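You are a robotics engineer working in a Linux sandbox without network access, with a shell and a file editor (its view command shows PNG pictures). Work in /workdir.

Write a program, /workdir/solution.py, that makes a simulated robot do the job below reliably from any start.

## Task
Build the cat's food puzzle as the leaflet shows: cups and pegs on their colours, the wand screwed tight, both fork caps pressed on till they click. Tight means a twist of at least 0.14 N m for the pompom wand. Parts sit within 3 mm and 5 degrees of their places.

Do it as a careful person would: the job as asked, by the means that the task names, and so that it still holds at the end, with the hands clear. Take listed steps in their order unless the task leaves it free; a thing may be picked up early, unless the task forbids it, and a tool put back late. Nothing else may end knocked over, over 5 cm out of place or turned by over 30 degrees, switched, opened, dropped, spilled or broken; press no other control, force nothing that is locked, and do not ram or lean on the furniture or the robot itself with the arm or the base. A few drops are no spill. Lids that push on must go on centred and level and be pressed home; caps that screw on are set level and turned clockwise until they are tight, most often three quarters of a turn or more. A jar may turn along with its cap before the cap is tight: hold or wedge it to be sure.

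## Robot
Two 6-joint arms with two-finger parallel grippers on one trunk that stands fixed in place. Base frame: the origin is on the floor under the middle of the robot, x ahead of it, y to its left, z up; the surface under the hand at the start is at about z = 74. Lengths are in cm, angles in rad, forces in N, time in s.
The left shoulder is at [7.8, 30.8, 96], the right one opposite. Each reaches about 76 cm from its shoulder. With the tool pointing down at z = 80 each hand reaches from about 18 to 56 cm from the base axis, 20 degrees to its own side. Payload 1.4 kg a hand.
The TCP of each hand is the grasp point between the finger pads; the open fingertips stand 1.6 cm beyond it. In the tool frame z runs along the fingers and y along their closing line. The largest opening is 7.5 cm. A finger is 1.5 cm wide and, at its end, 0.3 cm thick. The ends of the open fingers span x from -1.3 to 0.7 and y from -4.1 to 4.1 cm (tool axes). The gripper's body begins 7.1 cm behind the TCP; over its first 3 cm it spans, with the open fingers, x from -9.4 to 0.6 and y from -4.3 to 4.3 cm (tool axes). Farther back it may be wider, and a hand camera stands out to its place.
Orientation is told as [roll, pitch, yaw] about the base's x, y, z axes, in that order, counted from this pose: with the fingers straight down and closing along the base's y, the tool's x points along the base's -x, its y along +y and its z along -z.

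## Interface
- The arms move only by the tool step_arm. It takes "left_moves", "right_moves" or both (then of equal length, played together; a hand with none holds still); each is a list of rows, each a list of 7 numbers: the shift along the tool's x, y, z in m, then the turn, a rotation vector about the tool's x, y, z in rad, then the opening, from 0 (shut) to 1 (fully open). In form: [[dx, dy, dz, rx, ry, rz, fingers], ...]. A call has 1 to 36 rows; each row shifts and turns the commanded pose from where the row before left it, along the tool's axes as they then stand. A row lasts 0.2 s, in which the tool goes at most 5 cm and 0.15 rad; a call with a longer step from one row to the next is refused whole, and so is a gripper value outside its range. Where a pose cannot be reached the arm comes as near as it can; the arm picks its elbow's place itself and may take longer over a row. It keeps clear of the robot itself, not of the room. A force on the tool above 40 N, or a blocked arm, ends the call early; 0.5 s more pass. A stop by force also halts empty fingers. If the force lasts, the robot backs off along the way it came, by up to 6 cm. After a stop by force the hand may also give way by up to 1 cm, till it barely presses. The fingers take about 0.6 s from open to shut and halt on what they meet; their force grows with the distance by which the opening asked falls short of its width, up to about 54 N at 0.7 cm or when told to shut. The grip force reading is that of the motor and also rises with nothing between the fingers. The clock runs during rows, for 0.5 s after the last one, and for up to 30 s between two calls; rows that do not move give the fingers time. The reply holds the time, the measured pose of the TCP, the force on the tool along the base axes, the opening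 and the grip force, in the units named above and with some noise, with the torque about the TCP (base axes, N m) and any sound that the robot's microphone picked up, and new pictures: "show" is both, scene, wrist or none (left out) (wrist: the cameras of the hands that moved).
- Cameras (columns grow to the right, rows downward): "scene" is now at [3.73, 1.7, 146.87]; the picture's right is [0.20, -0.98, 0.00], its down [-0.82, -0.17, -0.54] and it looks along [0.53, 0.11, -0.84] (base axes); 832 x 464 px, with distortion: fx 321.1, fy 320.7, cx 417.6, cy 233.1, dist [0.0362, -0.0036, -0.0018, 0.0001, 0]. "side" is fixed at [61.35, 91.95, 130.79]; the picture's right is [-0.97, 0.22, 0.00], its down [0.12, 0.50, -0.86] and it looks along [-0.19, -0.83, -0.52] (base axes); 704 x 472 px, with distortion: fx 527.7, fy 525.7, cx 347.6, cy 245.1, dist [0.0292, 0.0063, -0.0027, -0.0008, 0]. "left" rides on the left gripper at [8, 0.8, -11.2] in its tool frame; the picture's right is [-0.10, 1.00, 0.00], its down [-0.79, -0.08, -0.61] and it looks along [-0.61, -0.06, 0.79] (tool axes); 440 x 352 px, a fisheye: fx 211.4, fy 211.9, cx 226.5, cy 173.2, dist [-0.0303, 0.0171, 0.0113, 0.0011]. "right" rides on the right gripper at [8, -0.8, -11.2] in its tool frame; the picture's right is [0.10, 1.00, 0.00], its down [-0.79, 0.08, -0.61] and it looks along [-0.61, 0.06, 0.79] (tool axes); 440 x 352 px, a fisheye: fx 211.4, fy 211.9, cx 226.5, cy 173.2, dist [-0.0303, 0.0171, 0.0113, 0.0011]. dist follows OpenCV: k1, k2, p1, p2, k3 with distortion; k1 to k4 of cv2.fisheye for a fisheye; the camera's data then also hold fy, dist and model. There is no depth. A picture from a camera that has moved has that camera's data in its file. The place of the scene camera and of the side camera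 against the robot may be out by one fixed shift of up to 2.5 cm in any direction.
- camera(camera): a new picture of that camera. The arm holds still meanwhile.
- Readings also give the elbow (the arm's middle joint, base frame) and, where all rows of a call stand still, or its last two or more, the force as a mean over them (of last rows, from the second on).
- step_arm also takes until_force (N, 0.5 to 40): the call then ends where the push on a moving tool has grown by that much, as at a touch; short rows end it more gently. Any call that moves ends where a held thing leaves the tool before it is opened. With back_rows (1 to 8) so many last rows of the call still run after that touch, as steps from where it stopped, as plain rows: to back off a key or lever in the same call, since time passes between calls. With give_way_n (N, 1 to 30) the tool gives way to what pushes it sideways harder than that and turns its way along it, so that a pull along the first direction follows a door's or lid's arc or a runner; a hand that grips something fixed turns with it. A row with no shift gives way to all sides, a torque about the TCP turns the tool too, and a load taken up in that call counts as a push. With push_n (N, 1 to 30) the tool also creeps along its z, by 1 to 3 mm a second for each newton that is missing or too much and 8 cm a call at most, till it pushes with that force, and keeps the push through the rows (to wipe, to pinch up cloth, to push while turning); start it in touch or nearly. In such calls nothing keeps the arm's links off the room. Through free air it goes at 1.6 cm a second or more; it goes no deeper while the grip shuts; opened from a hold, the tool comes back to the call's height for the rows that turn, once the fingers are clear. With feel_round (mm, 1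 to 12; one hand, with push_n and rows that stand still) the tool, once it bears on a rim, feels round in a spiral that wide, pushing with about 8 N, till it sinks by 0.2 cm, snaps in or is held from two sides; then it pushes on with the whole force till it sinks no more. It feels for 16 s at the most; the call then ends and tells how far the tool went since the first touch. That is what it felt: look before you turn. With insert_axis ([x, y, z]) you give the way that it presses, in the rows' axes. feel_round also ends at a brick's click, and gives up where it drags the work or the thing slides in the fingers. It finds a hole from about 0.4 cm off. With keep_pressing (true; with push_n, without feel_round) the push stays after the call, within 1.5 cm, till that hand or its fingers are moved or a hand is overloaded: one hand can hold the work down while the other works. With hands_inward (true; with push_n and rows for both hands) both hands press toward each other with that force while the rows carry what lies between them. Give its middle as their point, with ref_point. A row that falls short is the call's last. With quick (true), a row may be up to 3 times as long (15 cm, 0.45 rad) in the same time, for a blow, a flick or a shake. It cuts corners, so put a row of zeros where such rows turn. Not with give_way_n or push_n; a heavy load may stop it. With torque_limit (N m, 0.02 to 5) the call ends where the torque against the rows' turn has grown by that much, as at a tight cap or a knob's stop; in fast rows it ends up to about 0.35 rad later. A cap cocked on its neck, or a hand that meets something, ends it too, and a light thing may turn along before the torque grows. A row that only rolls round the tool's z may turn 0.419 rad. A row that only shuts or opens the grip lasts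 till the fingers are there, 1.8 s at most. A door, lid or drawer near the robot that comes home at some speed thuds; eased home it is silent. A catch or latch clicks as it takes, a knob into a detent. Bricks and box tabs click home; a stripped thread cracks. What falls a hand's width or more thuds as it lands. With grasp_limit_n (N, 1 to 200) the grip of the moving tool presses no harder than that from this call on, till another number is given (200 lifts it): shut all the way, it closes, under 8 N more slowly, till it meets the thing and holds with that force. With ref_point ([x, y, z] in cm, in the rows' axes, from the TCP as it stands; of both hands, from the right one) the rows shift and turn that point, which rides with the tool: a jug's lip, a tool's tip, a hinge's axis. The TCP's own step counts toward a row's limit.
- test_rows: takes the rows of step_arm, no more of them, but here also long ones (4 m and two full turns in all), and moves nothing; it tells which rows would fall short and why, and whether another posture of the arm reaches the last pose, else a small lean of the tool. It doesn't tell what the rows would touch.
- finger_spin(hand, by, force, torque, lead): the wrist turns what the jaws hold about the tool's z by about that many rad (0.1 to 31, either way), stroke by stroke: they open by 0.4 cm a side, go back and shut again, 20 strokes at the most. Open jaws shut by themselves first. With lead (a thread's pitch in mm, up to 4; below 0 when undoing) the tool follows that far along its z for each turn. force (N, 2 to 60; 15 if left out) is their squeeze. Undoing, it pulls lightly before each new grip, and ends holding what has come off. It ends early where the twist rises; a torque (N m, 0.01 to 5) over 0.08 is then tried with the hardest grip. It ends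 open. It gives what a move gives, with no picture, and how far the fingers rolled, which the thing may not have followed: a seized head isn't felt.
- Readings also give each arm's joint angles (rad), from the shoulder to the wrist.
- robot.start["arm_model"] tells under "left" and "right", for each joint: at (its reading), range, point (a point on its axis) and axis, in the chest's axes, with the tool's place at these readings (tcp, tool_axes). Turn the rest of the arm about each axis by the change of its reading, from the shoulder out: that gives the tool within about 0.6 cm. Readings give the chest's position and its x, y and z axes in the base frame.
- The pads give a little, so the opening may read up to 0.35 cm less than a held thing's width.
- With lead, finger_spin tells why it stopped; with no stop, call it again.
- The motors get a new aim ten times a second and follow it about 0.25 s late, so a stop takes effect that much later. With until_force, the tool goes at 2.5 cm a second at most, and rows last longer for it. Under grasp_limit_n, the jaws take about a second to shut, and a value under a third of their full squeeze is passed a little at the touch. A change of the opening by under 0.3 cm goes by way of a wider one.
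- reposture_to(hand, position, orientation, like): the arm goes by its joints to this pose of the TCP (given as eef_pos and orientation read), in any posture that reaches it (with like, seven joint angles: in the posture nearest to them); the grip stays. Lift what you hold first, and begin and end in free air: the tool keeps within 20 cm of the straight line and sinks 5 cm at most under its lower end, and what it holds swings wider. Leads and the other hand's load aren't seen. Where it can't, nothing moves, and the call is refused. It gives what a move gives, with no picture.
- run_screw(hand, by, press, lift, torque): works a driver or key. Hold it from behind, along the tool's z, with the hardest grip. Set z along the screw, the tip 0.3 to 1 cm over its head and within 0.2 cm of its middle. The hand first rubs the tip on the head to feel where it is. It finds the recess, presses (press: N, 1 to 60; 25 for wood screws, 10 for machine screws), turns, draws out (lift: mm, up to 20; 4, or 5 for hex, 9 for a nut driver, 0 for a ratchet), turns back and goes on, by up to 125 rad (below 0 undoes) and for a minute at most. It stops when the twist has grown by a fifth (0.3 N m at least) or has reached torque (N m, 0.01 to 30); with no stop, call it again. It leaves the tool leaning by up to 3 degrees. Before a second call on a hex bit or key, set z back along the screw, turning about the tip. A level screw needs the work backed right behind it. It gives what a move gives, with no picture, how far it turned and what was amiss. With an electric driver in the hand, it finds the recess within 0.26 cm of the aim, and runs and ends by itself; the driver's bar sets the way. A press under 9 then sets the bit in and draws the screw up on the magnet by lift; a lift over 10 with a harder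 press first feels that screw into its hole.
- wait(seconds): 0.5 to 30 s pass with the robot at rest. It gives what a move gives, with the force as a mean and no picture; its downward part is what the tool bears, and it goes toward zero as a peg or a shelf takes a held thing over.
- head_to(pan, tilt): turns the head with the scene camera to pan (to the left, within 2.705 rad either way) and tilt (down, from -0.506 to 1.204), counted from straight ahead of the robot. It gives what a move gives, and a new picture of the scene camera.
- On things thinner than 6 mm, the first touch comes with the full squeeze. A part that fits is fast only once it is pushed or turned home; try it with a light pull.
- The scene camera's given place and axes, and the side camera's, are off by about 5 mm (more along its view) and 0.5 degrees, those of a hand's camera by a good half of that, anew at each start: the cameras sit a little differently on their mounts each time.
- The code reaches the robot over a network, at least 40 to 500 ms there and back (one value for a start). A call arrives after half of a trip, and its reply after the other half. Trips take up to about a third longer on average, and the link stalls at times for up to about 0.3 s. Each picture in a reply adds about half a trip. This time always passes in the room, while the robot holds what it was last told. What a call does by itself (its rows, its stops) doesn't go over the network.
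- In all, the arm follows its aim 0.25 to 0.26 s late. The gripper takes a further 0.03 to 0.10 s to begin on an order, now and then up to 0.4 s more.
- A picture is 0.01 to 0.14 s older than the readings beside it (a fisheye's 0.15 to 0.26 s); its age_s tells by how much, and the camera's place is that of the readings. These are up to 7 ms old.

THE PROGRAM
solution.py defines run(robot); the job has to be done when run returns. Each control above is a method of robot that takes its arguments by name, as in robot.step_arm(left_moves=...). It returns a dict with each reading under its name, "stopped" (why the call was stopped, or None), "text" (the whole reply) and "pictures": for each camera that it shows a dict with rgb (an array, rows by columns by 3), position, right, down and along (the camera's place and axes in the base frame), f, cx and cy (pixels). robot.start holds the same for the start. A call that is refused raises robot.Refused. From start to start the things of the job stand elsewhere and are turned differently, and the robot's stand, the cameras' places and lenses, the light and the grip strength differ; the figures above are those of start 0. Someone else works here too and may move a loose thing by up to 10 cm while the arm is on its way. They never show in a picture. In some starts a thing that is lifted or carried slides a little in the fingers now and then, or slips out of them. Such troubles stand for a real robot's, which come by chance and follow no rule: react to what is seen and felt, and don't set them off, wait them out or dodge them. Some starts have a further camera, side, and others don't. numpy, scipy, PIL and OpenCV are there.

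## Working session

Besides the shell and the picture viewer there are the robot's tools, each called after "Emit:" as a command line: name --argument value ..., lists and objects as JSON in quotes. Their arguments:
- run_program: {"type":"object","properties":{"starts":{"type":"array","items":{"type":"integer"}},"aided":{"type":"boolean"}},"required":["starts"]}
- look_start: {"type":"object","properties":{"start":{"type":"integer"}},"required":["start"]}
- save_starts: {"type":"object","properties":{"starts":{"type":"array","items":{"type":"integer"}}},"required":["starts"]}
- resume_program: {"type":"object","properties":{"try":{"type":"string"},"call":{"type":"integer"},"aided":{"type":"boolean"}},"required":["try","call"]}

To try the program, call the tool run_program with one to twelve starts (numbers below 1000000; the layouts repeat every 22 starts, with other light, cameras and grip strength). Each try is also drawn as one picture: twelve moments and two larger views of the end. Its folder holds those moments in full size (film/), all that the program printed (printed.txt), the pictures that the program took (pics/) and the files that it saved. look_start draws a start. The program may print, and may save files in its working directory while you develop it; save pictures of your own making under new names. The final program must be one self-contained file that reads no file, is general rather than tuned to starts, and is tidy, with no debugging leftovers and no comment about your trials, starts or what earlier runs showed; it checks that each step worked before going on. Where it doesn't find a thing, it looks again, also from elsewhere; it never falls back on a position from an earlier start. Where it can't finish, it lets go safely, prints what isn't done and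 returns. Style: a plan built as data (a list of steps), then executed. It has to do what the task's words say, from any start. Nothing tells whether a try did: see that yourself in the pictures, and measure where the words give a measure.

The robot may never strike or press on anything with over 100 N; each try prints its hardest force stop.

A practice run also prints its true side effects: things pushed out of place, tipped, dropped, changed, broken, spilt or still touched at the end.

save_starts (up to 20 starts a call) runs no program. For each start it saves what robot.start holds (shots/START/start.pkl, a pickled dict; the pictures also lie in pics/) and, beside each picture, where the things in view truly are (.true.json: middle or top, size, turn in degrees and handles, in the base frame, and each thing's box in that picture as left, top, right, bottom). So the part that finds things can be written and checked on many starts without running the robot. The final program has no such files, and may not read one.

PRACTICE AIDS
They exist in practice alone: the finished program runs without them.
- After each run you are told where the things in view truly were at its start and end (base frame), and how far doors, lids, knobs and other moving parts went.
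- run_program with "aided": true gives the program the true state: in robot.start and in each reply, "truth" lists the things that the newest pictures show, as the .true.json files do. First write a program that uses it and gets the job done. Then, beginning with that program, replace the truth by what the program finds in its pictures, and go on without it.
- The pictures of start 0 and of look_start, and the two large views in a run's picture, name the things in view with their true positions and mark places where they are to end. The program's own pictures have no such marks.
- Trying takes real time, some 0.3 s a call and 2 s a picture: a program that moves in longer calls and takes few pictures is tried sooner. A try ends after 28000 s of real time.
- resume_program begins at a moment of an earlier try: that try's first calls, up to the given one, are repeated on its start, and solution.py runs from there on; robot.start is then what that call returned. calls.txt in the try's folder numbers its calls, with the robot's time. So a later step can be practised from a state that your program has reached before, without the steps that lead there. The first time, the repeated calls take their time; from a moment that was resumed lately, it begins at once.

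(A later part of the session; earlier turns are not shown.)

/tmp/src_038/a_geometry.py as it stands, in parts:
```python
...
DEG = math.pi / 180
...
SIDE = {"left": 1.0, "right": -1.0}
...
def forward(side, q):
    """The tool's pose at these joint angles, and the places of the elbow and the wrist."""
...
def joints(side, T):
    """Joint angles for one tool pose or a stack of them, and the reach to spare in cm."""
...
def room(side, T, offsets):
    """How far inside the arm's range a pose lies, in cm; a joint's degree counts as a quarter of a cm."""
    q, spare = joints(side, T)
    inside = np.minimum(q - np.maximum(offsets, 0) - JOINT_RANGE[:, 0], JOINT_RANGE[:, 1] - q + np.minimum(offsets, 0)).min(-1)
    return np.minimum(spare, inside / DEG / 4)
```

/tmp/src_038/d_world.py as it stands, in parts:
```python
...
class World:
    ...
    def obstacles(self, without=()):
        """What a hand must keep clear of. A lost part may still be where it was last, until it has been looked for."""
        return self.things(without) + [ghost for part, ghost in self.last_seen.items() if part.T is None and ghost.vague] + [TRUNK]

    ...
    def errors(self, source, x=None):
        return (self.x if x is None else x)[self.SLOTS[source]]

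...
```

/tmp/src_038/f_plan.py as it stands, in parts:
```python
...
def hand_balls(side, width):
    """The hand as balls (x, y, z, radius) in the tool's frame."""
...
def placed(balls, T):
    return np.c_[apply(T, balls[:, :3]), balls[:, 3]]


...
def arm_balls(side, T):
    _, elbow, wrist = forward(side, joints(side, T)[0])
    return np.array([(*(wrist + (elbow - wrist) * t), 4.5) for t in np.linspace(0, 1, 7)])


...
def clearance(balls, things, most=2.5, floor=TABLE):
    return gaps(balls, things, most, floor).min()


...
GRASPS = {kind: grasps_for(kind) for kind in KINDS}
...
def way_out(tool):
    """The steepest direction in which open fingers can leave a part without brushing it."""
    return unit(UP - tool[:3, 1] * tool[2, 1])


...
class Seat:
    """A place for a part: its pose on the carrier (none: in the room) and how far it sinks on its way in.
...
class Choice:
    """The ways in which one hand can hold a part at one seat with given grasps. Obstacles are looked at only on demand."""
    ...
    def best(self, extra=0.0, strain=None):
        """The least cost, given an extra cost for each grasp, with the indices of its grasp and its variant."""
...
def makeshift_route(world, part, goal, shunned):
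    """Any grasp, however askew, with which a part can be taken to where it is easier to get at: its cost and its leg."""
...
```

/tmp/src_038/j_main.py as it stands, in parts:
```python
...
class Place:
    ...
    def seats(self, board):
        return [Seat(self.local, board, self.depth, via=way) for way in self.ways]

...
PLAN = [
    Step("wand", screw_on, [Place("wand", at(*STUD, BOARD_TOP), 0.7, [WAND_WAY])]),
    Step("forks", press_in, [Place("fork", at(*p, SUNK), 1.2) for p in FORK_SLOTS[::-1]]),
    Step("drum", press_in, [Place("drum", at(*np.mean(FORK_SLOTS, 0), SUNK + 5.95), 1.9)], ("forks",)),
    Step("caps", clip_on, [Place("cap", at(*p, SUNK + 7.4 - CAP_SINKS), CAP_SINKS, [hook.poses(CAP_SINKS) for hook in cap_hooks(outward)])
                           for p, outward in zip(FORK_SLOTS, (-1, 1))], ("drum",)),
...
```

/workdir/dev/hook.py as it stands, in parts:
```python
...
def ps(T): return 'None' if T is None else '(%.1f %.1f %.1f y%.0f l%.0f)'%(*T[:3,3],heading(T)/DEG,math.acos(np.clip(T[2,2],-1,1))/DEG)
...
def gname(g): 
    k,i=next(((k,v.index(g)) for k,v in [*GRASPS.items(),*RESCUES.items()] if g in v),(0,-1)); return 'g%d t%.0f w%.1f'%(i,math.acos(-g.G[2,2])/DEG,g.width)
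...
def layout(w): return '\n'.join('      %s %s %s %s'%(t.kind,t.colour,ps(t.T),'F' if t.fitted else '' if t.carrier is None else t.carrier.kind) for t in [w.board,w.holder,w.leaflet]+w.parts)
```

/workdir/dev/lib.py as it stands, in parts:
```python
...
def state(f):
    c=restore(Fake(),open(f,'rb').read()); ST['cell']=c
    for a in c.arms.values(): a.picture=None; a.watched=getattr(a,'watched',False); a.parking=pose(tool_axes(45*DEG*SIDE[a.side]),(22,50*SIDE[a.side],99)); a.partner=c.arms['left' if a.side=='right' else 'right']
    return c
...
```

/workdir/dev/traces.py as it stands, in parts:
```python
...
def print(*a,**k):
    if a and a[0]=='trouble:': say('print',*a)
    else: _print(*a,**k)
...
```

```bash
cd /workdir && W=200 ./lf 038_start90 296 440 'look [lr]|dn ' | cut -c1-200 | head -120
```

```text
 296 = still_there True 0.77 off [-0.2 3.2 -0.3]d [1.0 -1.6 -2.0]mm
 296 carry_out ======== caps
 296 = next_carry black cap at (58.2 37.7 74.0 y59 l0) left g-1 t11 w4.3 -> board(-13.6 5.0 7.8 y0 l0) 
 296 pick cap
 298 = spot 0.94 moved [0.0 0.0 0.1]d [-0.4 1.3 -1.2]mm
 301 = reach_in miss [0.2 0.1 -0.0]d [0.3 0.5 -0.5]mm
 303 mv lag [0.1 -0.54 -0.96] F [-0.2 0.6 -0.5] Tq [0.02 0.01 0.01] w 4.13 54.2 
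 304 picked lag [0.01 -1.46 0.83] F [0.0 0.8 -0.8] Tq [0.01 -0.02 -0.01] w 4.13 54.0 
 304 set_down tilt 5 view -0.54 0.06 room 12.3 gap 0.1
 308 = look_at_load 36/36 moved [0.8 0.6 -0.0]d [4.7 -8.0 0.5]mm
 308 hand_over left
 308 = best_meeting inf None
 308 recover !!!! Trouble: the cap can't be handed over
 308 print trouble: the cap can't be handed over
 308 shed 
 315 search cap
 315 examine [31.7 -1.9 75.2]
 318 = find_fallen cpu 11
 323 = find_mouth (32.0 -2.0 74.0 y127 l0)
 323 = examine 0.67 (32.0 -2.0 74.0 y127 l0)
 323 = search (32.0 -2.0 74.0 y127 l0)
 323 = find_missing 
 323 = next_carry black cap at (32.0 -2.0 74.0 y127 l0) left g-1 t4 w4.3 -> board(-13.6 5.0 7.8 y0 l0) 
 323 pick cap
 324 = spot 0.93 moved [0.0 -0.0 0.4]d [-1.3 1.8 0.2]mm
 326 = reach_in miss [0.2 0.1 -0.1]d [0.9 0.1 0.1]mm
 328 mv lag [-3.08 1.53 -2.56] F [0.0 -1.4 0.3] Tq [0.0 0.01 -0.02] w 4.13 54.4 
 329 picked lag [-1.93 0.19 -0.76] F [0.6 0.2 0.1] Tq [0.02 0.01 0.03] w 4.13 53.9 
 329 set_down tilt 4 view -0.56 0.06 room 13.0 gap 0.3
 331 = look_at_load 35/36 moved [-1.2 -0.7 0.2]d [1.0 -1.7 0.9]mm
 333 = hover [0.1 -0.0 -0.1]d [0.0 0.3 3.0]mm
 334 bear [-0.2 0.2 -0.1]d [-0.3 -0.0 -0.1]mm lag [-1.68 1.29 -4.27] F [0.1 -0.6 3.4] Tq [-0.09 0.03 -0.02] w 4.13 53.5 
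 335 bear [-0.1 0.1 -0.0]d [-0.5 -0.2 -1.2]mm lag [-1.5 1.32 -6.41] F [0.3 0.0 8.9] Tq [-0.16 0.03 0.02] w 4.13 53.8 
 335 let_go 
 338 = still_there True 0.93 off [-0.2 -0.0 -2.3]d [0.6 -0.3 0.0]mm
 338 = next_carry black cap at (27.2 8.8 74.0 y120 l0) left g-1 t4 w4.4 -> board(-13.6 5.0 7.8 y0 l0) 
 338 pick cap
 339 = spot 0.92 moved [0.0 0.0 -2.0]d [0.4 -0.5 -0.1]mm
 341 = reach_in miss [-0.1 0.1 0.2]d [-0.6 -0.2 0.9]mm
 343 mv lag [-2.19 1.34 -3.81] F [0.0 0.1 2.4] Tq [0.01 -0.03 0.0] w 4.33 53.9 
 344 picked lag [-2.37 0.62 -2.58] F [0.7 -0.3 -1.2] Tq [-0.02 -0.02 -0.01] w 4.33 54.1 
 344 set_down tilt 4 view -0.56 0.06 room 13.0 gap 0.4
 346 = look_at_load 11/39 moved [0.8 -0.1 -0.8]d [0.1 0.7 -0.3]mm
 347 = hover [-0.5 0.1 -0.1]d [-0.5 0.2 3.9]mm
 348 bear [0.1 0.1 0.2]d [-0.7 0.1 -0.3]mm lag [-1.62 1.49 -3.24] F [-0.1 0.0 2.7] Tq [0.01 0.0 0.0] w 4.32 53.7 
 349 bear [0.1 -0.0 0.3]d [-0.9 -0.3 -1.1]mm lag [-1.73 1.3 -6.56] F [-1.6 -1.3 9.2] Tq [0.08 -0.13 -0.04] w 4.32 54.1 
 349 let_go 
 352 = still_there True 0.92 off [3.1 -0.0 -12.0]d [-0.8 0.4 0.3]mm
 352 = next_carry black cap at (27.2 8.9 74.0 y150 l0) left g-1 t0 w1.7 -> board(-13.6 5.0 7.8 y0 l0) 
 352 pick cap
 354 recover !!!! Changed: the cap lies a little otherwise
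 354 print trouble: the cap lies a little otherwise
 354 = next_carry black cap at (27.0 8.9 74.2 y136 l0) right g-1 t0 w1.7 -> board(-13.6 5.0 7.8 y0 l0) 
 354 pick cap
 357 = spot 0.84 moved [0.0 0.0 0.2]d [0.8 -0.8 -1.9]mm
 360 = reach_in miss [0.2 -0.0 0.2]d [0.3 -0.5 -0.0]mm
 362 mv lag [-2.17 0.66 -0.34] F [0.8 1.2 -0.1] Tq [-0.04 -0.02 -0.03] w 1.52 53.9 
 363 picked lag [-2.45 1.3 1.74] F [-1.2 -1.6 -0.9] Tq [0.01 -0.01 0.04] w 1.52 54.0 
 363 hand_over right
 363 = best_meeting inf None
 363 recover !!!! Trouble: the cap can't be handed over
 363 print trouble: the cap can't be handed over
 363 shed 
 369 search cap
 369 examine [30.2 0.2 75.2]
 372 = find_fallen cpu 11
 377 = find_mouth (30.4 0.1 74.0 y141 l0)
 377 = examine 0.90 (30.4 0.1 74.0 y141 l0)
 377 = search (30.4 0.1 74.0 y141 l0)
 377 = find_missing 
 377 = next_carry black cap at (30.4 0.1 74.0 y141 l0) right g-1 t1 w1.7 -> board(-13.6 5.0 7.8 y0 l0) 
 377 pick cap
 379 = spot 0.78 moved [0.0 0.0 0.5]d [0.0 0.9 -0.6]mm
 382 = reach_in miss [-0.1 -0.3 -0.1]d [-0.3 0.7 -0.7]mm
 384 mv lag [-4.11 0.43 -2.11] F [1.9 0.8 1.0] Tq [-0.02 0.03 -0.04] w 1.52 53.9 
 385 picked lag [-3.03 0.74 0.11] F [-0.7 0.0 1.1] Tq [0.07 -0.02 0.02] w 1.52 54.5 
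 385 set_down tilt 22 view 0.06 -0.86 room 16.3 gap 0.1
 388 = look_at_load 23/30 moved [7.0 -4.4 -0.1]d [1.1 1.2 0.7]mm
 388 set_down tilt 14 view 0.06 -0.78 room 13.4 gap 0.1
 391 = look_at_load 23/29 moved [2.2 -1.0 0.1]d [0.2 0.5 0.1]mm
 392 = hover [-0.1 -0.0 0.1]d [-0.3 0.2 3.7]mm
 393 bear [-0.1 0.1 0.1]d [-0.2 0.6 3.3]mm lag [-4.27 0.76 -6.95] F [0.4 -0.5 11.4] Tq [-0.26 0.12 -0.03] w 1.52 54.1 
 393 let_go 
 396 = still_there True 0.88 off [0.9 0.2 0.8]d [-0.3 -0.6 -0.4]mm
 396 = next_carry black cap at (27.4 6.0 74.0 y-30 l0) right g-1 t1 w1.7 -> board(-13.6 5.0 7.8 y0 l0) 
 396 pick cap
 397 = spot 0.87 moved [0.0 0.0 0.7]d [0.1 -0.7 -1.0]mm
 399 = reach_in miss [0.1 -0.1 0.0]d [0.2 0.0 0.5]mm
 401 mv lag [-3.93 0.77 -2.21] F [0.8 0.6 2.4] Tq [0.0 0.01 0.0] w 1.51 54.5 
 402 picked lag [-4.02 1.08 0.83] F [0.7 0.5 -1.0] Tq [0.0 0.01 0.0] w 1.51 53.7 
 402 set_down tilt 1 view 0.06 -0.60 room 5.5 gap 0.3
 404 = look_at_load 22/23 moved [0.3 -0.6 -0.0]d [-0.3 -0.0 0.1]mm
 405 = hover [-0.3 -0.1 -0.0]d [-0.8 0.4 4.3]mm
 406 bear [0.4 0.2 -0.0]d [-1.1 0.3 -0.2]mm lag [-4.48 -0.25 -2.27] F [-0.8 -0.5 1.2] Tq [0.04 -0.03 0.01] w 1.51 53.7 
 407 bear [0.4 0.2 -0.0]d [-0.8 0.3 -1.3]mm lag [-4.18 -0.64 -5.73] F [-0.3 0.1 8.6] Tq [0.12 -0.19 -0.04] w 1.51 54.2 
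 407 let_go 
 410 = still_there True 0.89 off [0.6 -0.6 -0.7]d [0.1 -0.5 0.1]mm
 410 = next_carry black cap at (27.2 8.9 74.0 y-60 l0) right g-1 t1 w1.8 -> board(-13.6 5.0 7.8 y0 l0) 
 410 pick cap
 411 = spot 0.84 moved [0.0 0.0 -0.7]d [0.2 -0.2 -0.3]mm
 413 = reach_in miss [-0.1 -0.2 0.2]d [0.7 0.6 1.4]mm
 415 mv lag [-4.53 -0.59 -2.88] F [-0.3 -0.2 1.4] Tq [-0.03 0.03 0.0] w 1.52 54.3 
 416 picked lag [-4.75 0.44 0.26] F [-0.3 0.4 0.1] Tq [0.0 -0.01 -0.02] w 1.52 53.6 
 416 set_down tilt 0 view 0.06 -0.60 room 9.3 gap 0.4
 418 = look_at_load 22/22 moved [0.0 0.1 0.1]d [0.2 -0.6 -0.1]mm
 419 = hover [0.2 0.0 -0.0]d [0.5 1.5 4.4]mm
 420 bear [0.1 0.0 -0.3]d [-0.8 1.9 1.1]mm lag [-1.97 -0.33 -0.74] F [0.6 0.0 3.2] Tq [-0.06 -0.04 -0.03] w 1.52 53.8 
 421 bear [0.3 -0.1 -0.2]d [-1.4 2.0 0.2]mm lag [-2.62 -0.3 -3.33] F [-0.8 0.7 14.9] Tq [-0.43 -0.1 0.03] w 1.51 53.6 
 421 let_go 
 424 = still_there True 0.92 off [-0.5 0.4 0.6]d [-0.6 -0.1 -0.4]mm
 424 = next_carry black cap at (26.9 -38.9 74.0 y-150 l0) right g-1 t6 w1.7 -> board(-13.6 5.0 7.8 y0 l0) 
 424 pick cap
 425 = spot 0.92 moved [0.0 0.0 0.6]d [-1.5 0.6 0.4]mm
 427 = reach_in miss [0.1 -0.2 0.0]d [0.2 -0.4 -0.7]mm
 429 mv lag [-3. -0.19 -0.43] F [-0.3 0.8 0.1] Tq [0.0 0.01 0.02] w 1.54 53.9 
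 430 picked lag [-2.12 -0.94 0.26] F [-0.7 0.4 -0.2] Tq [-0.02 0.04 -0.01] w 1.54 53.7 
 430 set_down tilt 6 view 0.06 -0.52 room 11.8 gap 0.3
 432 = look_at_load 27/28 moved [-0.2 -0.3 -0.0]d [0.4 -0.1 0.2]mm
 433 = hover [0.1 -0.2 0.1]d [-0.3 0.1 4.4]mm
 434 bear [-0.2 0.1 0.2]d [-0.7 -0.8 -0.3]mm lag [-2.73 -0.16 -0.08] F [0.7 -0.8 3.2] Tq [0.02 0.05 0.0] w 1.54 54.2 
```

```bash
cd /workdir && cat dev/lib.py; cat dev/ov.py; W=200 ./lf 038_start100 280 346 'look [lr]|dn ' | cut -c1-200 | head -70
```

```text
import os,sys; os.environ["OMP_NUM_THREADS"]=os.environ["OPENBLAS_NUM_THREADS"]="1"; sys.path.insert(0,"/workdir")
import glob,json
exec(''.join(open(f).read() for f in sorted(glob.glob('/workdir/src/[a-j]_*.py'))))
exec(open('/workdir/dev/hook.py').read())
def say(*a): print(*a)
class Fake:
    start=None; Refused=KeyError
def state(f):
    c=restore(Fake(),open(f,'rb').read()); ST['cell']=c
    for a in c.arms.values(): a.picture=None; a.watched=getattr(a,'watched',False); a.parking=pose(tool_axes(45*DEG*SIDE[a.side]),(22,50*SIDE[a.side],99)); a.partner=c.arms['left' if a.side=='right' else 'right']
    return c
def views(f):
    out=[]
    for d in pickle.load(open(f[:-4]+'.views','rb')):
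        v=View.__new__(View); v.__dict__=d; v.image=v.rgb.astype(np.float32); v.tones=tone(cv2.GaussianBlur(v.image,(0,0),0.9)).astype(np.float32)
        v.hands=[Thing('robot',ROBOT[i],'robot',T,True) for T,i in v.hands]; out.append(v)
    return out
def picture(f):
    j=json.load(open(f[:-4]+'.json')); j['rgb']=cv2.imread(f)[...,::-1].copy(); return View(j)
def tile(ims,cols,f='/workdir/v/a.png'):
    h=max(i.shape[0] for i in ims); w=max(i.shape[1] for i in ims)
    ims=[cv2.copyMakeBorder(i,0,h-i.shape[0],0,w-i.shape[1],0) for i in ims]
    while len(ims)%cols: ims.append(ims[0]*0)
    cv2.imwrite(f,np.vstack([np.hstack(ims[i:i+cols]) for i in range(0,len(ims),cols)])[...,::-1])
import sys,glob,cv2,numpy as np
# ov.py cols scale run:start:from[-to][:pattern] ...
ims=[]
for x in sys.argv[3:]:
    r,s,n,*p=x.split(':'); a,b=(n.split('-')+[n])[:2]
    for f in sorted(glob.glob(f'/workdir/runs/0{r}_start{s}/o/*{p[0] if p else ""}*.jpg')):
        if int(a)<=int(f.split('/')[-1][:4])<=int(b) and ('head' not in f or p):
            im=cv2.imread(f); k=float(sys.argv[2])*(540/im.shape[0] if 'head' not in f else 1); ims.append(cv2.resize(im,None,fx=k,fy=k,interpolation=cv2.INTER_AREA))
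cols=int(sys.argv[1]); print(len(ims))
h=max(i.shape[0] for i in ims); w=max(i.shape[1] for i in ims)
ims=[cv2.copyMakeBorder(i,0,h-i.shape[0],0,w-i.shape[1],0) for i in ims]
while len(ims)%cols: ims.append(ims[0]*0)
cv2.imwrite('/workdir/v/a.png',np.vstack([np.hstack(ims[i:i+cols]) for i in range(0,len(ims),cols)]))
 280 = still_there True 0.63 off [-0.7 6.9 0.4]d [0.1 -0.6 -1.3]mm
 280 carry_out ======== caps
 280 = next_carry black cap at (32.7 24.4 74.0 y142 l0) left g2 t0 w4.2 -> board(-13.6 5.0 7.8 y0 l0) 
 280 pick cap
 283 = spot 0.94 moved [0.0 0.0 -1.2]d [-2.4 2.7 0.1]mm
 285 = reach_in miss [-0.1 0.1 -0.2]d [-1.1 -0.4 0.3]mm
 288 mv lag [-2.78 1.31 1.36] F [-0.5 -0.1 -0.6] Tq [0.0 0.0 0.0] w 4.12 58.0 
 289 picked lag [-1.53 2.39 2.05] F [1.8 -1.1 -0.2] Tq [-0.05 -0.01 0.04] w 4.12 57.7 
 289 clip_on tilt 0 view -0.61 0.06 room 3.3 gap 0.2
 289 hook_in pull [1. 1.]
 294 = ask_to_watch far 30 along 0.74 cpu 0.5
 295 = look_at_load 43/45 22/27 moved [1.0 0.2 -0.1]d [0.1 -0.9 1.1]mm
 298 = look_at_load 42/44 12/23 moved [0.5 -0.0 0.3]d [0.0 0.4 -0.7]mm
 301 = hover [6.8 -11.2 -0.2]d [-4.3 -4.0 14.4]mm
 302 bear [6.3 -10.8 -0.1]d [-5.2 -5.2 6.9]mm lag [-2.46 0.95 0.27] F [0.3 0.9 0.7] Tq [0.0 0.02 0.02] w 4.12 58.2 
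 303 bear [7.7 -11.3 -0.3]d [3.0 5.5 9.7]mm lag [-1.68 -0.59 -0. ] F [-0.3 -0.3 0.4] Tq [0.02 0.0 0.01] w 4.12 58.3 
 304 bear [7.2 -12.0 -0.2]d [7.6 9.5 10.0]mm lag [0.49 0.15 -0.31] F [1.1 0.2 1.7] Tq [0.03 0.14 0.0] w 4.12 58.5 
 305 bear [7.2 -12.0 -0.1]d [11.2 13.1 9.5]mm lag [1.01 -0.93 0.44] F [-2.2 0.9 1.0] Tq [-0.03 0.03 -0.03] w 4.12 57.9 
 306 bear [7.1 -11.8 -0.1]d [14.9 16.4 8.2]mm lag [1.11 -0.77 1.28] F [-2.4 0.8 -0.1] Tq [-0.03 0.03 -0.05] w 4.12 58.1 
 307 bear [1.0 -0.6 -0.2]d [16.9 24.4 5.6]mm lag [-3.02 -2.9 -2.51] F [-3.0 1.4 2.2] Tq [0.04 0.04 -0.05] w 4.12 58.1 
 308 bear [2.4 -1.2 0.5]d [1.9 13.5 5.4]mm lag [-16.61 2.22 -4.44] F [5.1 -0.2 5.9] Tq [0.01 0.03 0.01] w 4.12 57.8 
 309 bear [1.2 -0.5 0.3]d [1.1 11.5 3.6]mm lag [-19.32 3.97 -7.39] F [0.2 -0.5 7.4] Tq [-0.02 -0.01 0.01] w 4.12 58.0 
 310 bear [1.1 -0.2 0.2]d [2.8 11.7 2.0]mm lag [-24.19 7.54 -11.94] F [3.5 -0.7 13.3] Tq [0.07 0.09 -0.05] w 4.12 58.3 
 311 bear [0.9 -0.2 0.2]d [2.1 11.2 1.2]mm lag [-27.19 8.91 -14.84] F [2.2 0.7 16.4] Tq [0.02 0.11 0.0] w 4.12 57.9 
 313 hook_in pull [1. 1.]
 321 = ask_to_watch far 30 along 0.74 cpu 0.5
 322 = look_at_load 44/45 21/25 moved [0.3 0.1 -0.2]d [-0.0 -0.4 1.0]mm
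 325 = look_at_load 41/43 11/22 moved [0.5 -0.0 0.1]d [-0.2 0.1 -0.3]mm
 328 = hover [6.8 -11.0 0.0]d [-3.9 -4.6 14.1]mm
 329 bear [6.2 -10.5 0.1]d [-6.3 -4.8 6.6]mm lag [-4.45 -0.13 -0.5 ] F [-1.4 -0.4 0.4] Tq [-0.02 0.01 0.02] w 4.12 58.1 
 330 bear [7.1 -11.1 -0.3]d [1.4 4.1 9.1]mm lag [-2.07 -2.01 -0.53] F [-1.9 -0.7 0.9] Tq [0.01 0.0 0.0] w 4.12 58.0 
 331 bear [6.8 -11.3 -0.5]d [4.2 5.6 7.3]mm lag [1.27 -1.24 0.76] F [-3.2 0.3 0.9] Tq [0.0 0.01 0.01] w 4.12 58.2 
 332 bear [6.5 -11.3 -0.5]d [6.5 6.0 7.0]mm lag [2.32 -1.55 -0.6 ] F [-3.1 0.3 1.0] Tq [-0.02 0.01 -0.01] w 4.12 57.8 
 333 bear [6.5 -11.3 -0.6]d [8.5 6.1 6.2]mm lag [2.51 -1.74 0.01] F [-2.1 1.7 0.4] Tq [0.02 0.05 -0.03] w 4.12 58.2 
 334 bear [-0.2 -0.2 -0.3]d [10.3 7.5 1.9]mm lag [1.41 -2.23 -1.56] F [-4.8 0.7 2.4] Tq [0.01 0.05 -0.04] w 4.12 58.1 
 335 ~ step_arm heard: snap
 335 bear [-0.5 -0.1 -0.1]d [-0.3 -0.1 -1.7]mm lag [-5.62 1.66 -2.24] F [1.2 0.1 5.0] Tq [-0.01 -0.02 -0.01] w 4.12 58.6 
 335 let_go 
 339 = still_there True 0.81 off [-0.5 0.2 -0.0]d [0.1 -0.7 -0.3]mm
 339 = next_carry black cap at (66.4 48.8 74.0 y-36 l0) left g9 t55 w4.2 -> board(-2.6 5.0 7.8 y0 l0) 
 339 pick cap
 341 recover !!!! Changed: the cap lies a little otherwise
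 341 print trouble: the cap lies a little otherwise
 341 = next_carry none
 341 recover !!!! Trouble: no way to get at a part for the caps
 341 print trouble: no way to get at a part for the caps
 345 = find_missing 
 345 = next_carry none
 345 recover !!!! Trouble: no way to get at a part for the caps
 345 print trouble: no way to get at a part for the caps
 346 = find_missing 
 346 carry_out ======== pegs
 346 = next_carry green short peg at (37.3 -36.3 74.0 y1 l0) right g7 t44 w1.6 -> board(7.0 3.6 1.2 y0 l0) 
 346 pick short peg
```

```bash
cd /workdir && ./lf 038_start90 0 60 | grep -E 'drag' ; ./lf 038_start100 0 80 | grep -E 'drag'; ./lf 038_start104 0 80 | grep -E 'drag'; W=220 ./lf 038_start104 265 275; cat > /tmp/t.py <<'EOF'
exec(open('/workdir/dev/lib.py').read())
c=state('/workdir/runs/038_start90/st/0296.pkl'); w=c.world
print(layout(w))
step=PLAN[3]
for place in step.places:
  for seat in place.seats(w.board):
    for side in SIDE:
        ch=Choice(w,side,'cap',seat,GRASPS['cap'],w.obstacles())
        print(ps(seat.T),side,'finite strain',np.isfinite(ch.strain).sum(), ch.best([g.cost for g in GRASPS['cap']]))
        if side=='left':
          for g,s in zip(*np.nonzero(np.isfinite(ch.strain))):
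            grasp,tool=ch.grasps[g],ch.tools[g,s]
            hand=np.vstack([placed(hand_balls(side,round(grasp.width+min(grasp.play,ch.play),1)),tool),arm_balls(side,tool)])
            shut=placed(hand_balls(side,round(grasp.width,1)),tool)
            sw=np.vstack([hand+(*h*way_out(tool),0) for h in (0,1.5,3.5,6)]+[placed(shut,M) for M in ch.via])
            print('   ',gname(grasp),'%.1f'%ch.strain[g,s],[(t.kind,round(float(clearance(sw,[t],1.2)),2)) for t in w.obstacles() if clearance(sw,[t],1.2)<.3])
EOF
python3 /tmp/t.py
```

```text
 17 = best_drag left [0.0 0.0 4.3]d [-25.6 7.3 0.0]mm
 36 = drag_board miss [0.0 0.0 -0.8]d [8.6 -9.1 0.0]mm
 36 = best_drag stay
 18 = best_drag left [0.0 0.0 7.1]d [-43.0 -13.0 0.0]mm
 40 = drag_board miss [0.0 0.0 -1.0]d [9.7 1.4 0.0]mm
 40 = best_drag left [0.0 0.0 3.9]d [-26.3 6.9 0.0]mm
 59 = drag_board miss [0.0 0.0 -0.3]d [9.5 -3.7 0.0]mm
 59 = best_drag stay
 21 = best_drag right [0.0 0.0 -21.3]d [-67.0 -26.5 0.0]mm
 50 = drag_board miss [0.0 0.0 2.8]d [8.1 8.7 0.0]mm
 50 = best_drag stay
 267 = look r good 305 bias [-0.0 -0.1 0.4]d [-1.2 1.4 0.1]mm
 267 = look l good 317 bias [0.0 0.0 0.1]d [0.2 0.9 -0.3]mm
 267 = still_there True 0.75 off [-0.2 -0.1 -0.2]d [-0.1 0.2 0.1]mm
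 267 = next_carry black cap at (71.6 57.0 74.0 y-14 l0) left g-1 t54 w4.3 -> board(-2.6 5.0 7.8 y0 l0) 
 267 pick cap
 268 ~ step_arm stopped in row 27 (left hand): the arm was blocked; the commanded pose is now the measured one
 268 recover !!!! Trouble: the arm was stopped on its way
 268 print trouble: the arm was stopped on its way
 272 = find_missing 
 272 = next_carry none
 272 recover !!!! Trouble: no way to get at a part for the caps
 272 print trouble: no way to get at a part for the caps
 273 = find_missing 
 273 = next_carry none
 273 recover !!!! Trouble: no way to get at a part for the caps
 273 print trouble: no way to get at a part for the caps
 274 = find_missing 
 274 carry_out ======== pegs
 274 = next_carry green short peg at (66.4 -12.1 74.0 y-5 l0) right g7 t44 w1.6 -> board(7.0 3.6 1.2 y0 l0) 
 274 pick short peg
 275 = look r good 0 bias [0.0 -0.0 0.0]d [0.0 0.0 0.0]mm
 275 = spot 0.64 moved [0.0 0.0 0.0]d [-2.6 -0.8 -2.7]mm
      board wood (53.1 16.7 74.0 y-87 l0) 
      holder dark (44.1 -16.2 74.0 y-66 l0) 
      leaflet paper (73.8 14.0 74.0 y-1 l0) 
      wand fork (53.4 15.2 76.4 y-37 l0) F
      fork fork (58.0 19.6 75.2 y-87 l0) F
      fork fork (57.4 30.6 75.2 y93 l0) F
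      fence teal (35.7 -9.6 74.4 y-66 l0) holder
      fence teal (37.3 -13.2 74.4 y-66 l0) holder
      fence teal (38.9 -16.9 74.4 y-66 l0) holder
      tall peg orange (43.4 -6.1 74.4 y-66 l0) holder
      tall peg orange (47.2 -14.5 74.4 y-66 l0) holder
      tall peg orange (48.5 -6.4 74.4 y-66 l0) holder
      drum purple (57.7 25.1 81.2 y93 l14) F
      cup red (35.4 29.2 74.0 y2 l0) 
      cup yellow (52.7 57.8 74.0 y-7 l0) 
      cup blue (33.8 41.4 74.0 y-9 l0) 
      lid white (48.0 39.7 74.0 y-10 l0) 
      lid white (73.6 55.9 74.0 y-0 l0) 
      lid white (43.5 55.9 74.0 y-9 l0) 
      cap black (58.2 37.7 74.0 y59 l0) 
      cap black (50.4 69.4 74.0 y114 l0) 
      short peg green (70.3 13.6 74.0 y0 l0) 
      short peg green (38.6 15.2 74.0 y1 l0) 
(57.4 30.6 81.8 y-87 l0) left finite strain 16 (np.float64(inf), np.int64(0), np.int64(0))
    g15 t20 w1.6 0.3 [('drum', -0.34)]
    g16 t30 w1.6 0.2 [('drum', -0.39)]
    g17 t37 w1.6 0.3 [('drum', -0.41)]
    g18 t44 w1.6 0.8 [('drum', -0.41)]
    g19 t50 w1.6 1.5 [('fork', 0.28), ('drum', -0.41)]
    g20 t55 w1.6 2.1 [('fork', 0.29), ('drum', -0.41)]
    g21 t60 w1.6 2.7 [('fork', 0.3), ('drum', -0.41)]
    g22 t44 w1.6 0.8 [('fork', 0.22), ('drum', -0.28)]
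    g23 t50 w1.6 1.5 [('fork', 0.18), ('drum', -0.29)]
    g24 t54 w1.6 2.0 [('fork', 0.16), ('drum', -0.3)]
    g25 t44 w1.6 0.8 [('fork', 0.27), ('drum', -0.34)]
    g26 t50 w1.6 1.5 [('fork', 0.27), ('drum', -0.34)]
    g27 t54 w1.6 2.0 [('fork', 0.27), ('drum', -0.34)]
    g28 t44 w1.6 0.8 [('fork', 0.16), ('drum', -0.36)]
    g29 t50 w1.6 1.5 [('fork', 0.19), ('drum', -0.36)]
    g30 t54 w1.6 2.0 [('fork', 0.21), ('drum', -0.41)]
(57.4 30.6 81.8 y-87 l0) right finite strain 0 (np.float64(inf), np.int64(0), np.int64(0))
(57.4 30.6 81.8 y-87 l0) left finite strain 16 (np.float64(inf), np.int64(0), np.int64(0))
    g15 t20 w1.6 1.5 [('drum', -0.34)]
    g16 t30 w1.6 0.2 [('drum', -0.39)]
    g17 t37 w1.6 0.3 [('drum', -0.41)]
    g18 t44 w1.6 0.8 [('drum', -0.41)]
    g19 t50 w1.6 1.5 [('fork', 0.29), ('drum', -0.41)]
    g20 t55 w1.6 2.1 [('fork', 0.28), ('drum', -0.41)]
    g21 t60 w1.6 2.7 [('fork', 0.29), ('drum', -0.41)]
    g22 t44 w1.6 0.8 [('fork', 0.27), ('drum', -0.28)]
    g23 t50 w1.6 1.5 [('fork', 0.26), ('drum', -0.29)]
    g24 t54 w1.6 2.0 [('fork', 0.26), ('drum', -0.3)]
    g25 t44 w1.6 0.8 [('fork', 0.3), ('drum', -0.34)]
    g26 t50 w1.6 1.5 [('fork', 0.29), ('drum', -0.34)]
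    g27 t54 w1.6 2.0 [('fork', 0.29), ('drum', -0.34)]
    g28 t44 w1.6 0.8 [('drum', -0.36)]
    g29 t50 w1.6 1.5 [('drum', -0.36)]
    g30 t54 w1.6 2.0 [('drum', -0.41)]
(57.4 30.6 81.8 y-87 l0) right finite strain 0 (np.float64(inf), np.int64(0), np.int64(0))
(58.0 19.6 81.8 y-87 l0) left finite strain 21 (np.float64(3.6263897704064516), np.int64(0), np.int64(1))
    g0 t30 w4.2 2.4 [('fork', 0.27)]
    g7 t44 w4.2 3.6 [('fork', 0.27)]
    g8 t50 w4.2 3.8 [('fork', 0.27)]
    g9 t55 w4.2 4.2 [('fork', 0.29)]
    g10 t60 w4.2 4.7 []
    g15 t20 w1.6 0.8 [('wand', 0.11), ('drum', -0.34)]
    g16 t30 w1.6 0.2 [('wand', -0.83), ('drum', -0.39)]
    g17 t37 w1.6 0.3 [('wand', -1.43), ('drum', -0.41)]
    g18 t44 w1.6 0.8 [('wand', -1.4), ('drum', -0.41)]
    g19 t50 w1.6 1.5 [('wand', -1.32), ('fork', 0.28), ('drum', -0.41)]
    g20 t55 w1.6 2.1 [('wand', -1.59), ('fork', 0.29), ('drum', -0.41)]
    g21 t60 w1.6 2.7 [('wand', -1.48), ('fork', 0.3), ('drum', -0.41)]
    g22 t44 w1.6 0.8 [('wand', -0.2), ('fork', 0.16), ('drum', -0.36)]
    g23 t50 w1.6 1.5 [('wand', -0.1), ('fork', 0.19), ('drum', -0.36)]
    g24 t54 w1.6 2.0 [('wand', -0.01), ('fork', 0.21), ('drum', -0.41)]
    g25 t44 w1.6 0.8 [('wand', -1.37), ('fork', 0.27), ('drum', -0.34)]
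    g26 t50 w1.6 1.5 [('wand', -1.26), ('fork', 0.27), ('drum', -0.34)]
    g27 t54 w1.6 2.0 [('wand', -1.25), ('fork', 0.27), ('drum', -0.34)]
    g28 t44 w1.6 0.8 [('wand', -1.51), ('fork', 0.22), ('drum', -0.28)]
    g29 t50 w1.6 1.6 [('wand', -1.44), ('fork', 0.18), ('drum', -0.29)]
    g30 t54 w1.6 2.0 [('wand', -1.41), ('fork', 0.16), ('drum', -0.3)]
(58.0 19.6 81.8 y-87 l0) right finite strain 0 (np.float64(inf), np.int64(0), np.int64(0))
(58.0 19.6 81.8 y-87 l0) left finite strain 15 (np.float64(inf), np.int64(0), np.int64(0))
    g16 t30 w1.6 0.7 [('wand', -0.12), ('drum', -0.39)]
    g17 t37 w1.6 0.3 [('wand', -0.81), ('drum', -0.41)]
    g18 t44 w1.6 0.8 [('wand', -1.24), ('drum', -0.41)]
    g19 t50 w1.6 1.5 [('wand', -1.29), ('fork', 0.29), ('drum', -0.41)]
    g20 t55 w1.6 2.1 [('wand', -1.27), ('fork', 0.28), ('drum', -0.41)]
    g21 t60 w1.6 2.7 [('wand', -1.47), ('fork', 0.29), ('drum', -0.41)]
    g22 t44 w1.6 0.8 [('drum', -0.36)]
    g23 t50 w1.6 1.5 [('drum', -0.36)]
    g24 t54 w1.6 2.0 [('drum', -0.41)]
    g25 t44 w1.6 0.8 [('wand', -1.33), ('fork', 0.3), ('drum', -0.34)]
    g26 t50 w1.6 1.5 [('wand', -1.39), ('fork', 0.29), ('drum', -0.34)]
    g27 t54 w1.6 2.0 [('wand', -1.45), ('fork', 0.29), ('drum', -0.34)]
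    g28 t44 w1.6 0.9 [('wand', -1.43), ('fork', 0.27), ('drum', -0.28)]
    g29 t50 w1.6 1.6 [('wand', -1.65), ('fork', 0.26), ('drum', -0.29)]
    g30 t54 w1.6 2.0 [('wand', -1.43), ('fork', 0.26), ('drum', -0.3)]
(58.0 19.6 81.8 y-87 l0) right finite strain 0 (np.float64(inf), np.int64(0), np.int64(0))
```

```bash
cd /workdir && cat src/a_geometry.py | sed -n 85,173p; ls runs/038_start100/st runs/038_start104/st | tr '\n' ' '; sed -n 266,270p runs/038_start104/calls.txt | cut -c1-300
```

```text
    R = rot(v)
    return pose(R @ T[:3, :3], about + R @ (T[:3, 3] - about))


def norm(v):
    return float(np.linalg.norm(v))


def unit(v):
    return v / (np.linalg.norm(v, axis=-1, keepdims=True) + 1e-12)


def wrap(a):
    return (a + math.pi) % (2 * math.pi) - math.pi


def heading(T):
    return math.atan2(T[1, 0], T[0, 0])


def angle(u, v):
    return math.acos(np.clip(unit(u) @ unit(v), -1, 1))


def aligning(u, v):
    """The rotation vector that takes direction u to v."""
    return unit(np.cross(u, v)) * angle(u, v)


def tool_axes(yaw, tilt=0.0):
    """Fingers closing level, pointing down and leaning by tilt toward the heading yaw."""
    return rz(yaw) @ ry(-tilt) @ DOWN


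# ----------------------------------------------------------------------------- kinematics

SIDE = {"left": 1.0, "right": -1.0}
OTHER = {"left": "right", "right": "left"}
JOINT_RANGE = np.array([[-2.58, 3.01], [-1.53, 2.05], [0.035, 3.05], [-1.535, 1.535], [0.035, 3.1], [-2.059, 2.059]])
UPPER_ARM, FOREARM, FOREARM_BEND = 26.4, math.hypot(24.5, 6.0), math.atan2(6.0, 24.5)
FLANGE = np.array([[0, 0, 1], [0, 1, 0], [-1, 0, 0.0]])


def arm_base(side):
    return np.array([6.0, 30.0 * SIDE[side], 96.0])


def forward(side, q):
    """The tool's pose at these joint angles, and the places of the elbow and the wrist."""
    s = SIDE[side]
    R = rz(-s * q[0])
    elbow = arm_base(side) + R @ [2, 0, 0] + R @ ry(q[1]) @ [0, 0, UPPER_ARM]
    R = R @ ry(q[1] + q[2] - math.pi / 2)
    wrist = elbow + R @ [24.5, 0, 6.0]
    R = R @ ry(q[3])
    hand = wrist + R @ [7.4, 0, 0]
    R = R @ rz(s * (q[4] - math.pi / 2)) @ rx(-s * q[5])
    return pose(R @ FLANGE, hand + R @ [16.63, 0, -4.4]), elbow, wrist


def joints(side, T):
    """Joint angles for one tool pose or a stack of them, and the reach to spare in cm."""
    s = SIDE[side]
    y, z = T[..., :3, 1], T[..., :3, 2]
    w = T[..., :3, 3] - 4.4 * T[..., :3, 0] - 16.63 * z - arm_base(side)
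    swing = np.arctan2(w[..., 1], w[..., 0])
    c, n = np.cos(swing), np.sin(swing)
    aside = np.arcsin(np.clip(c * z[..., 1] - n * z[..., 0], -1, 1))
    pitch = np.arctan2(-z[..., 2], c * z[..., 0] + n * z[..., 1])
    out = np.hypot(w[..., 0], w[..., 1]) - 2 - 7.4 * np.cos(pitch)
    high = w[..., 2] + 7.4 * np.sin(pitch)
    span = np.hypot(out, high)
    bend = np.arccos(np.clip((span**2 - UPPER_ARM**2 - FOREARM**2) / (2 * UPPER_ARM * FOREARM), -1, 1))
    shoulder = np.arctan2(out, high) - np.arctan2(FOREARM * np.sin(bend), UPPER_ARM + FOREARM * np.cos(bend))
    elbow = bend + FOREARM_BEND
    y_out, y_side = c * y[..., 0] + n * y[..., 1], c * y[..., 1] - n * y[..., 0]
    y_along = np.cos(pitch) * y_out - np.sin(pitch) * y[..., 2]
    roll = np.arctan2(np.sin(pitch) * y_out + np.cos(pitch) * y[..., 2], np.cos(aside) * y_side - np.sin(aside) * y_along)
    q = np.stack([-s * swing, shoulder, elbow, pitch - shoulder - elbow + math.pi / 2, math.pi / 2 + s * aside, -s * roll], -1)
    return q, UPPER_ARM + FOREARM - span


def room(side, T, offsets):
    """How far inside the arm's range a pose lies, in cm; a joint's degree counts as a quarter of a cm."""
    q, spare = joints(side, T)
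    inside = np.minimum(q - np.maximum(offsets, 0) - JOINT_RANGE[:, 0], JOINT_RANGE[:, 1] - q + np.minimum(offsets, 0)).min(-1)
    return np.minimum(spare, inside / DEG / 4)


runs/038_start100/st: 0018.pkl 0059.pkl 0140.pkl 0181.pkl 0210.pkl 0244.pkl 0245.pkl 0280.pkl 0339.pkl 0341.pkl 0345.pkl 0346.pkl 0374.pkl 0403.pkl 0427.pkl 0456.pkl 0481.pkl 0513.pkl 0541.pkl 0567.pkl 0570.pkl 0598.pkl 0669.pkl 0701.pkl 0728.pkl 0756.pkl 0804.pkl 0805.pkl 0821.pkl  runs/038_start104/st: 0021.pkl 0050.pkl 0132.pkl 0162.pkl 0190.pkl 0224.pkl 0239.pkl 0267.pkl 0272.pkl 0273.pkl 0274.pkl 0303.pkl 0336.pkl 0368.pkl 0399.pkl 0427.pkl 0453.pkl 0479.pkl 0506.pkl 0533.pkl 0581.pkl 0607.pkl 0637.pkl 0638.pkl 0667.pkl 0705.pkl 0709.pkl 0710.pkl 0724.pkl 266 741.5 s step_arm
267 742.5 s step_arm
268 752.6 s step_arm
269 758.9 s step_arm
270 759.8 s reposture_to
```

```bash
cd /workdir && ls runs/038_start104/film runs/038_start104/pics | head -40 | tr '\n' ' '; ls runs/038_start104/pics | wc -l; cat > /tmp/t.py <<'EOF'
exec(open('/workdir/dev/lib.py').read())
for f in ('038_start100/st/0339','038_start100/st/0341','038_start104/st/0267','038_start104/st/0272'):
  c=state('/workdir/runs/%s.pkl'%f); w=c.world
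  print(f); print('\n'.join(l for l in layout(w).split('\n') if any(k in l for k in('board','leaflet','cap','lid','cup'))))
  part=[p for p in w.parts if p.kind=='cap' and not p.fitted][0]
  print('offsets',w.errors('left')[:10]/DEG, len(c.shunned))
  if part.T is None: continue
  side='left'
  ch=Choice(w,side,'cap',Seat(part.T),GRASPS['cap'],w.obstacles(without=[part]))
  print('finite strain',np.isfinite(ch.strain).sum(), ch.best([g.cost for g in GRASPS['cap']]))
  for g,s in zip(*np.nonzero(np.isfinite(ch.strain))):
            grasp,tool=ch.grasps[g],ch.tools[g,s]
            hand=np.vstack([placed(hand_balls(side,round(grasp.width+min(grasp.play,ch.play),1)),tool),arm_balls(side,tool)])
            sw=np.vstack([hand+(*h*way_out(tool),0) for h in (0,1.5,3.5,6)])
            print('   ',gname(grasp),'%.1f'%ch.strain[g,s],'floor %.2f'%clearance(sw,[]),[(t.kind,round(float(clearance(sw,[t],1.2,0)),2)) for t in w.obstacles(without=[part]) if clearance(sw,[t],1.2,0)<.3])
  seat=PLAN[3].places[1].seats(w.board)[0]
  cost,legs=makeshift_route(w,part,seat,c.shunned); print(cost)
  if legs:
    T=part.T@legs[0].grasp.G; a=c.arms['left']; print(ps(T),a.room(T),joints('left',T)[0],forward('left',joints('left',T)[0])[1:])
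EOF
python3 /tmp/t.py
```

```text
runs/038_start104/film: 00_0s.png 01_66s.png 02_118s.png 03_254s.png 04_402s.png 05_621s.png 06_776s.png 07_1069s.png 08_1315s.png 09_1631s.png 10_1823s.png 11_1919s.png  runs/038_start104/pics: 000_left.json 000_left.png 000_right.json 000_right.png 000_scene.json 000_scene.png 000_side.json 000_side.png 006_scene.json 006_scene.png 007_left.json 007_left.png 009_left.json 009_left.png 011_left.json 011_left.png 012_left.json 012_left.png 014_left.json 014_left.png 018_right.json 018_right.png 020_right.json 020_right.png 021_right.json 424
038_start100/st/0339
      board wood (51.5 12.2 74.0 y-84 l0) 
      leaflet paper (71.0 11.3 74.0 y1 l0) 
      cup red (36.1 7.9 74.0 y-3 l0) 
      cup yellow (47.1 50.2 74.0 y-2 l0) 
      cup blue (35.3 35.0 74.0 y-4 l0) 
      lid white (61.7 34.7 74.0 y4 l0) 
      lid white (57.1 47.3 74.0 y-10 l0) 
      lid white (36.6 60.6 74.0 y-8 l0) 
      cap black (66.4 48.8 74.0 y-36 l0) 
      cap black (55.1 26.2 81.8 y-84 l0) F
offsets [-1.81  1.11 -1.16  3.27  0.44  2.22 -0.1   0.95  0.72  0.01] 0
finite strain 12 (np.float64(2.5233987039268273), np.int64(19), np.int64(0))
    g9 t55 w4.2 3.4 floor 0.29 []
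    g10 t60 w4.2 1.9 floor -1.11 []
    g18 t44 w1.6 2.0 floor 0.20 []
    g19 t50 w1.6 0.9 floor 0.24 []
    g20 t55 w1.6 0.7 floor -0.01 []
    g21 t60 w1.6 0.8 floor -1.41 []
    g22 t44 w1.6 0.4 floor 0.26 []
    g23 t50 w1.6 0.5 floor 0.26 []
    g24 t54 w1.6 0.5 floor 0.26 []
    g25 t44 w1.6 1.1 floor 0.26 []
    g26 t50 w1.6 0.7 floor 0.26 []
    g27 t54 w1.6 0.7 floor 0.26 []
15.891023653978376
(65.1 47.5 75.8 y-149 l142) 2.8022795016270763 [-0.26  1.22  0.9   0.39  1.75  0.23] (array([ 31.89,  36.75, 105.18]), array([55.15, 42.81, 97.55]))
038_start100/st/0341
      board wood (51.5 12.2 74.0 y-84 l0) 
      leaflet paper (71.0 11.3 74.0 y1 l0) 
      cup red (36.1 7.9 74.0 y-3 l0) 
      cup yellow (47.1 50.2 74.0 y-2 l0) 
      cup blue (35.3 35.0 74.0 y-4 l0) 
      lid white (61.7 34.7 74.0 y4 l0) 
      lid white (57.1 47.3 74.0 y-10 l0) 
      lid white (36.6 60.6 74.0 y-8 l0) 
      cap black (66.5 49.7 73.4 y-35 l0) 
      cap black (55.2 26.2 81.8 y-84 l0) F
offsets [-1.81  1.14 -1.2   3.28  0.44  2.24 -0.11  0.95  0.75 -0.02] 1
finite strain 11 (np.float64(inf), np.int64(0), np.int64(0))
    g10 t60 w4.2 2.4 floor -1.70 []
    g18 t44 w1.6 2.4 floor -0.38 []
    g19 t50 w1.6 1.0 floor -0.35 []
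    g20 t55 w1.6 0.8 floor -0.60 []
    g21 t60 w1.6 0.8 floor -2.00 []
    g22 t44 w1.6 0.4 floor -0.32 []
    g23 t50 w1.6 0.5 floor -0.33 []
    g24 t54 w1.6 0.5 floor -0.32 []
    g25 t44 w1.6 1.3 floor -0.32 []
    g26 t50 w1.6 0.7 floor -0.33 []
    g27 t54 w1.6 0.7 floor -0.32 []
inf
038_start104/st/0267
      board wood (44.4 5.3 74.0 y-14 l0) 
      leaflet paper (70.6 4.6 74.0 y-1 l0) 
      cup red (44.6 30.9 74.0 y-1 l0) 
      cup yellow (32.5 25.6 74.0 y-5 l0) 
      cup blue (46.5 63.8 74.0 y0 l0) 
      lid white (43.4 40.0 74.0 y4 l0) 
      lid white (34.8 42.7 74.0 y-3 l0) 
      lid white (45.5 56.0 74.0 y9 l0) 
      cap black (71.6 57.0 74.0 y-14 l0) 
      cap black (32.4 13.3 81.8 y166 l0) F
offsets [-0.3   0.34  0.68  3.38  0.86 -0.16 -0.06  0.38  0.26  0.02] 0
finite strain 0 (np.float64(inf), np.int64(0), np.int64(0))
17.335067632246385
(70.8 56.6 75.6 y-159 l126) 0.34728042816227145 [-0.39  1.51  0.47  0.22  1.55 -0.02] (array([32.17, 40.9 , 97.6 ]), array([55.11, 50.46, 93.3 ]))
038_start104/st/0272
      board wood (44.4 5.3 74.0 y-13 l0) 
      leaflet paper (70.6 4.6 74.0 y-1 l0) 
      cup red (44.6 30.9 74.0 y-1 l0) 
      cup yellow (32.5 25.6 74.0 y-5 l0) 
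      cup blue (46.5 63.8 74.0 y0 l0) 
      lid white (43.4 40.0 74.0 y4 l0) 
      lid white (34.8 42.7 74.0 y-3 l0) 
      lid white (45.5 56.0 74.0 y9 l0) 
      cap black (71.6 57.0 74.0 y-14 l0) 
      cap black (32.3 13.3 81.8 y167 l0) F
offsets [-0.3   0.35  0.67  3.38  0.86 -0.16 -0.06  0.39  0.25  0.02] 1
finite strain 0 (np.float64(inf), np.int64(0), np.int64(0))
inf
```

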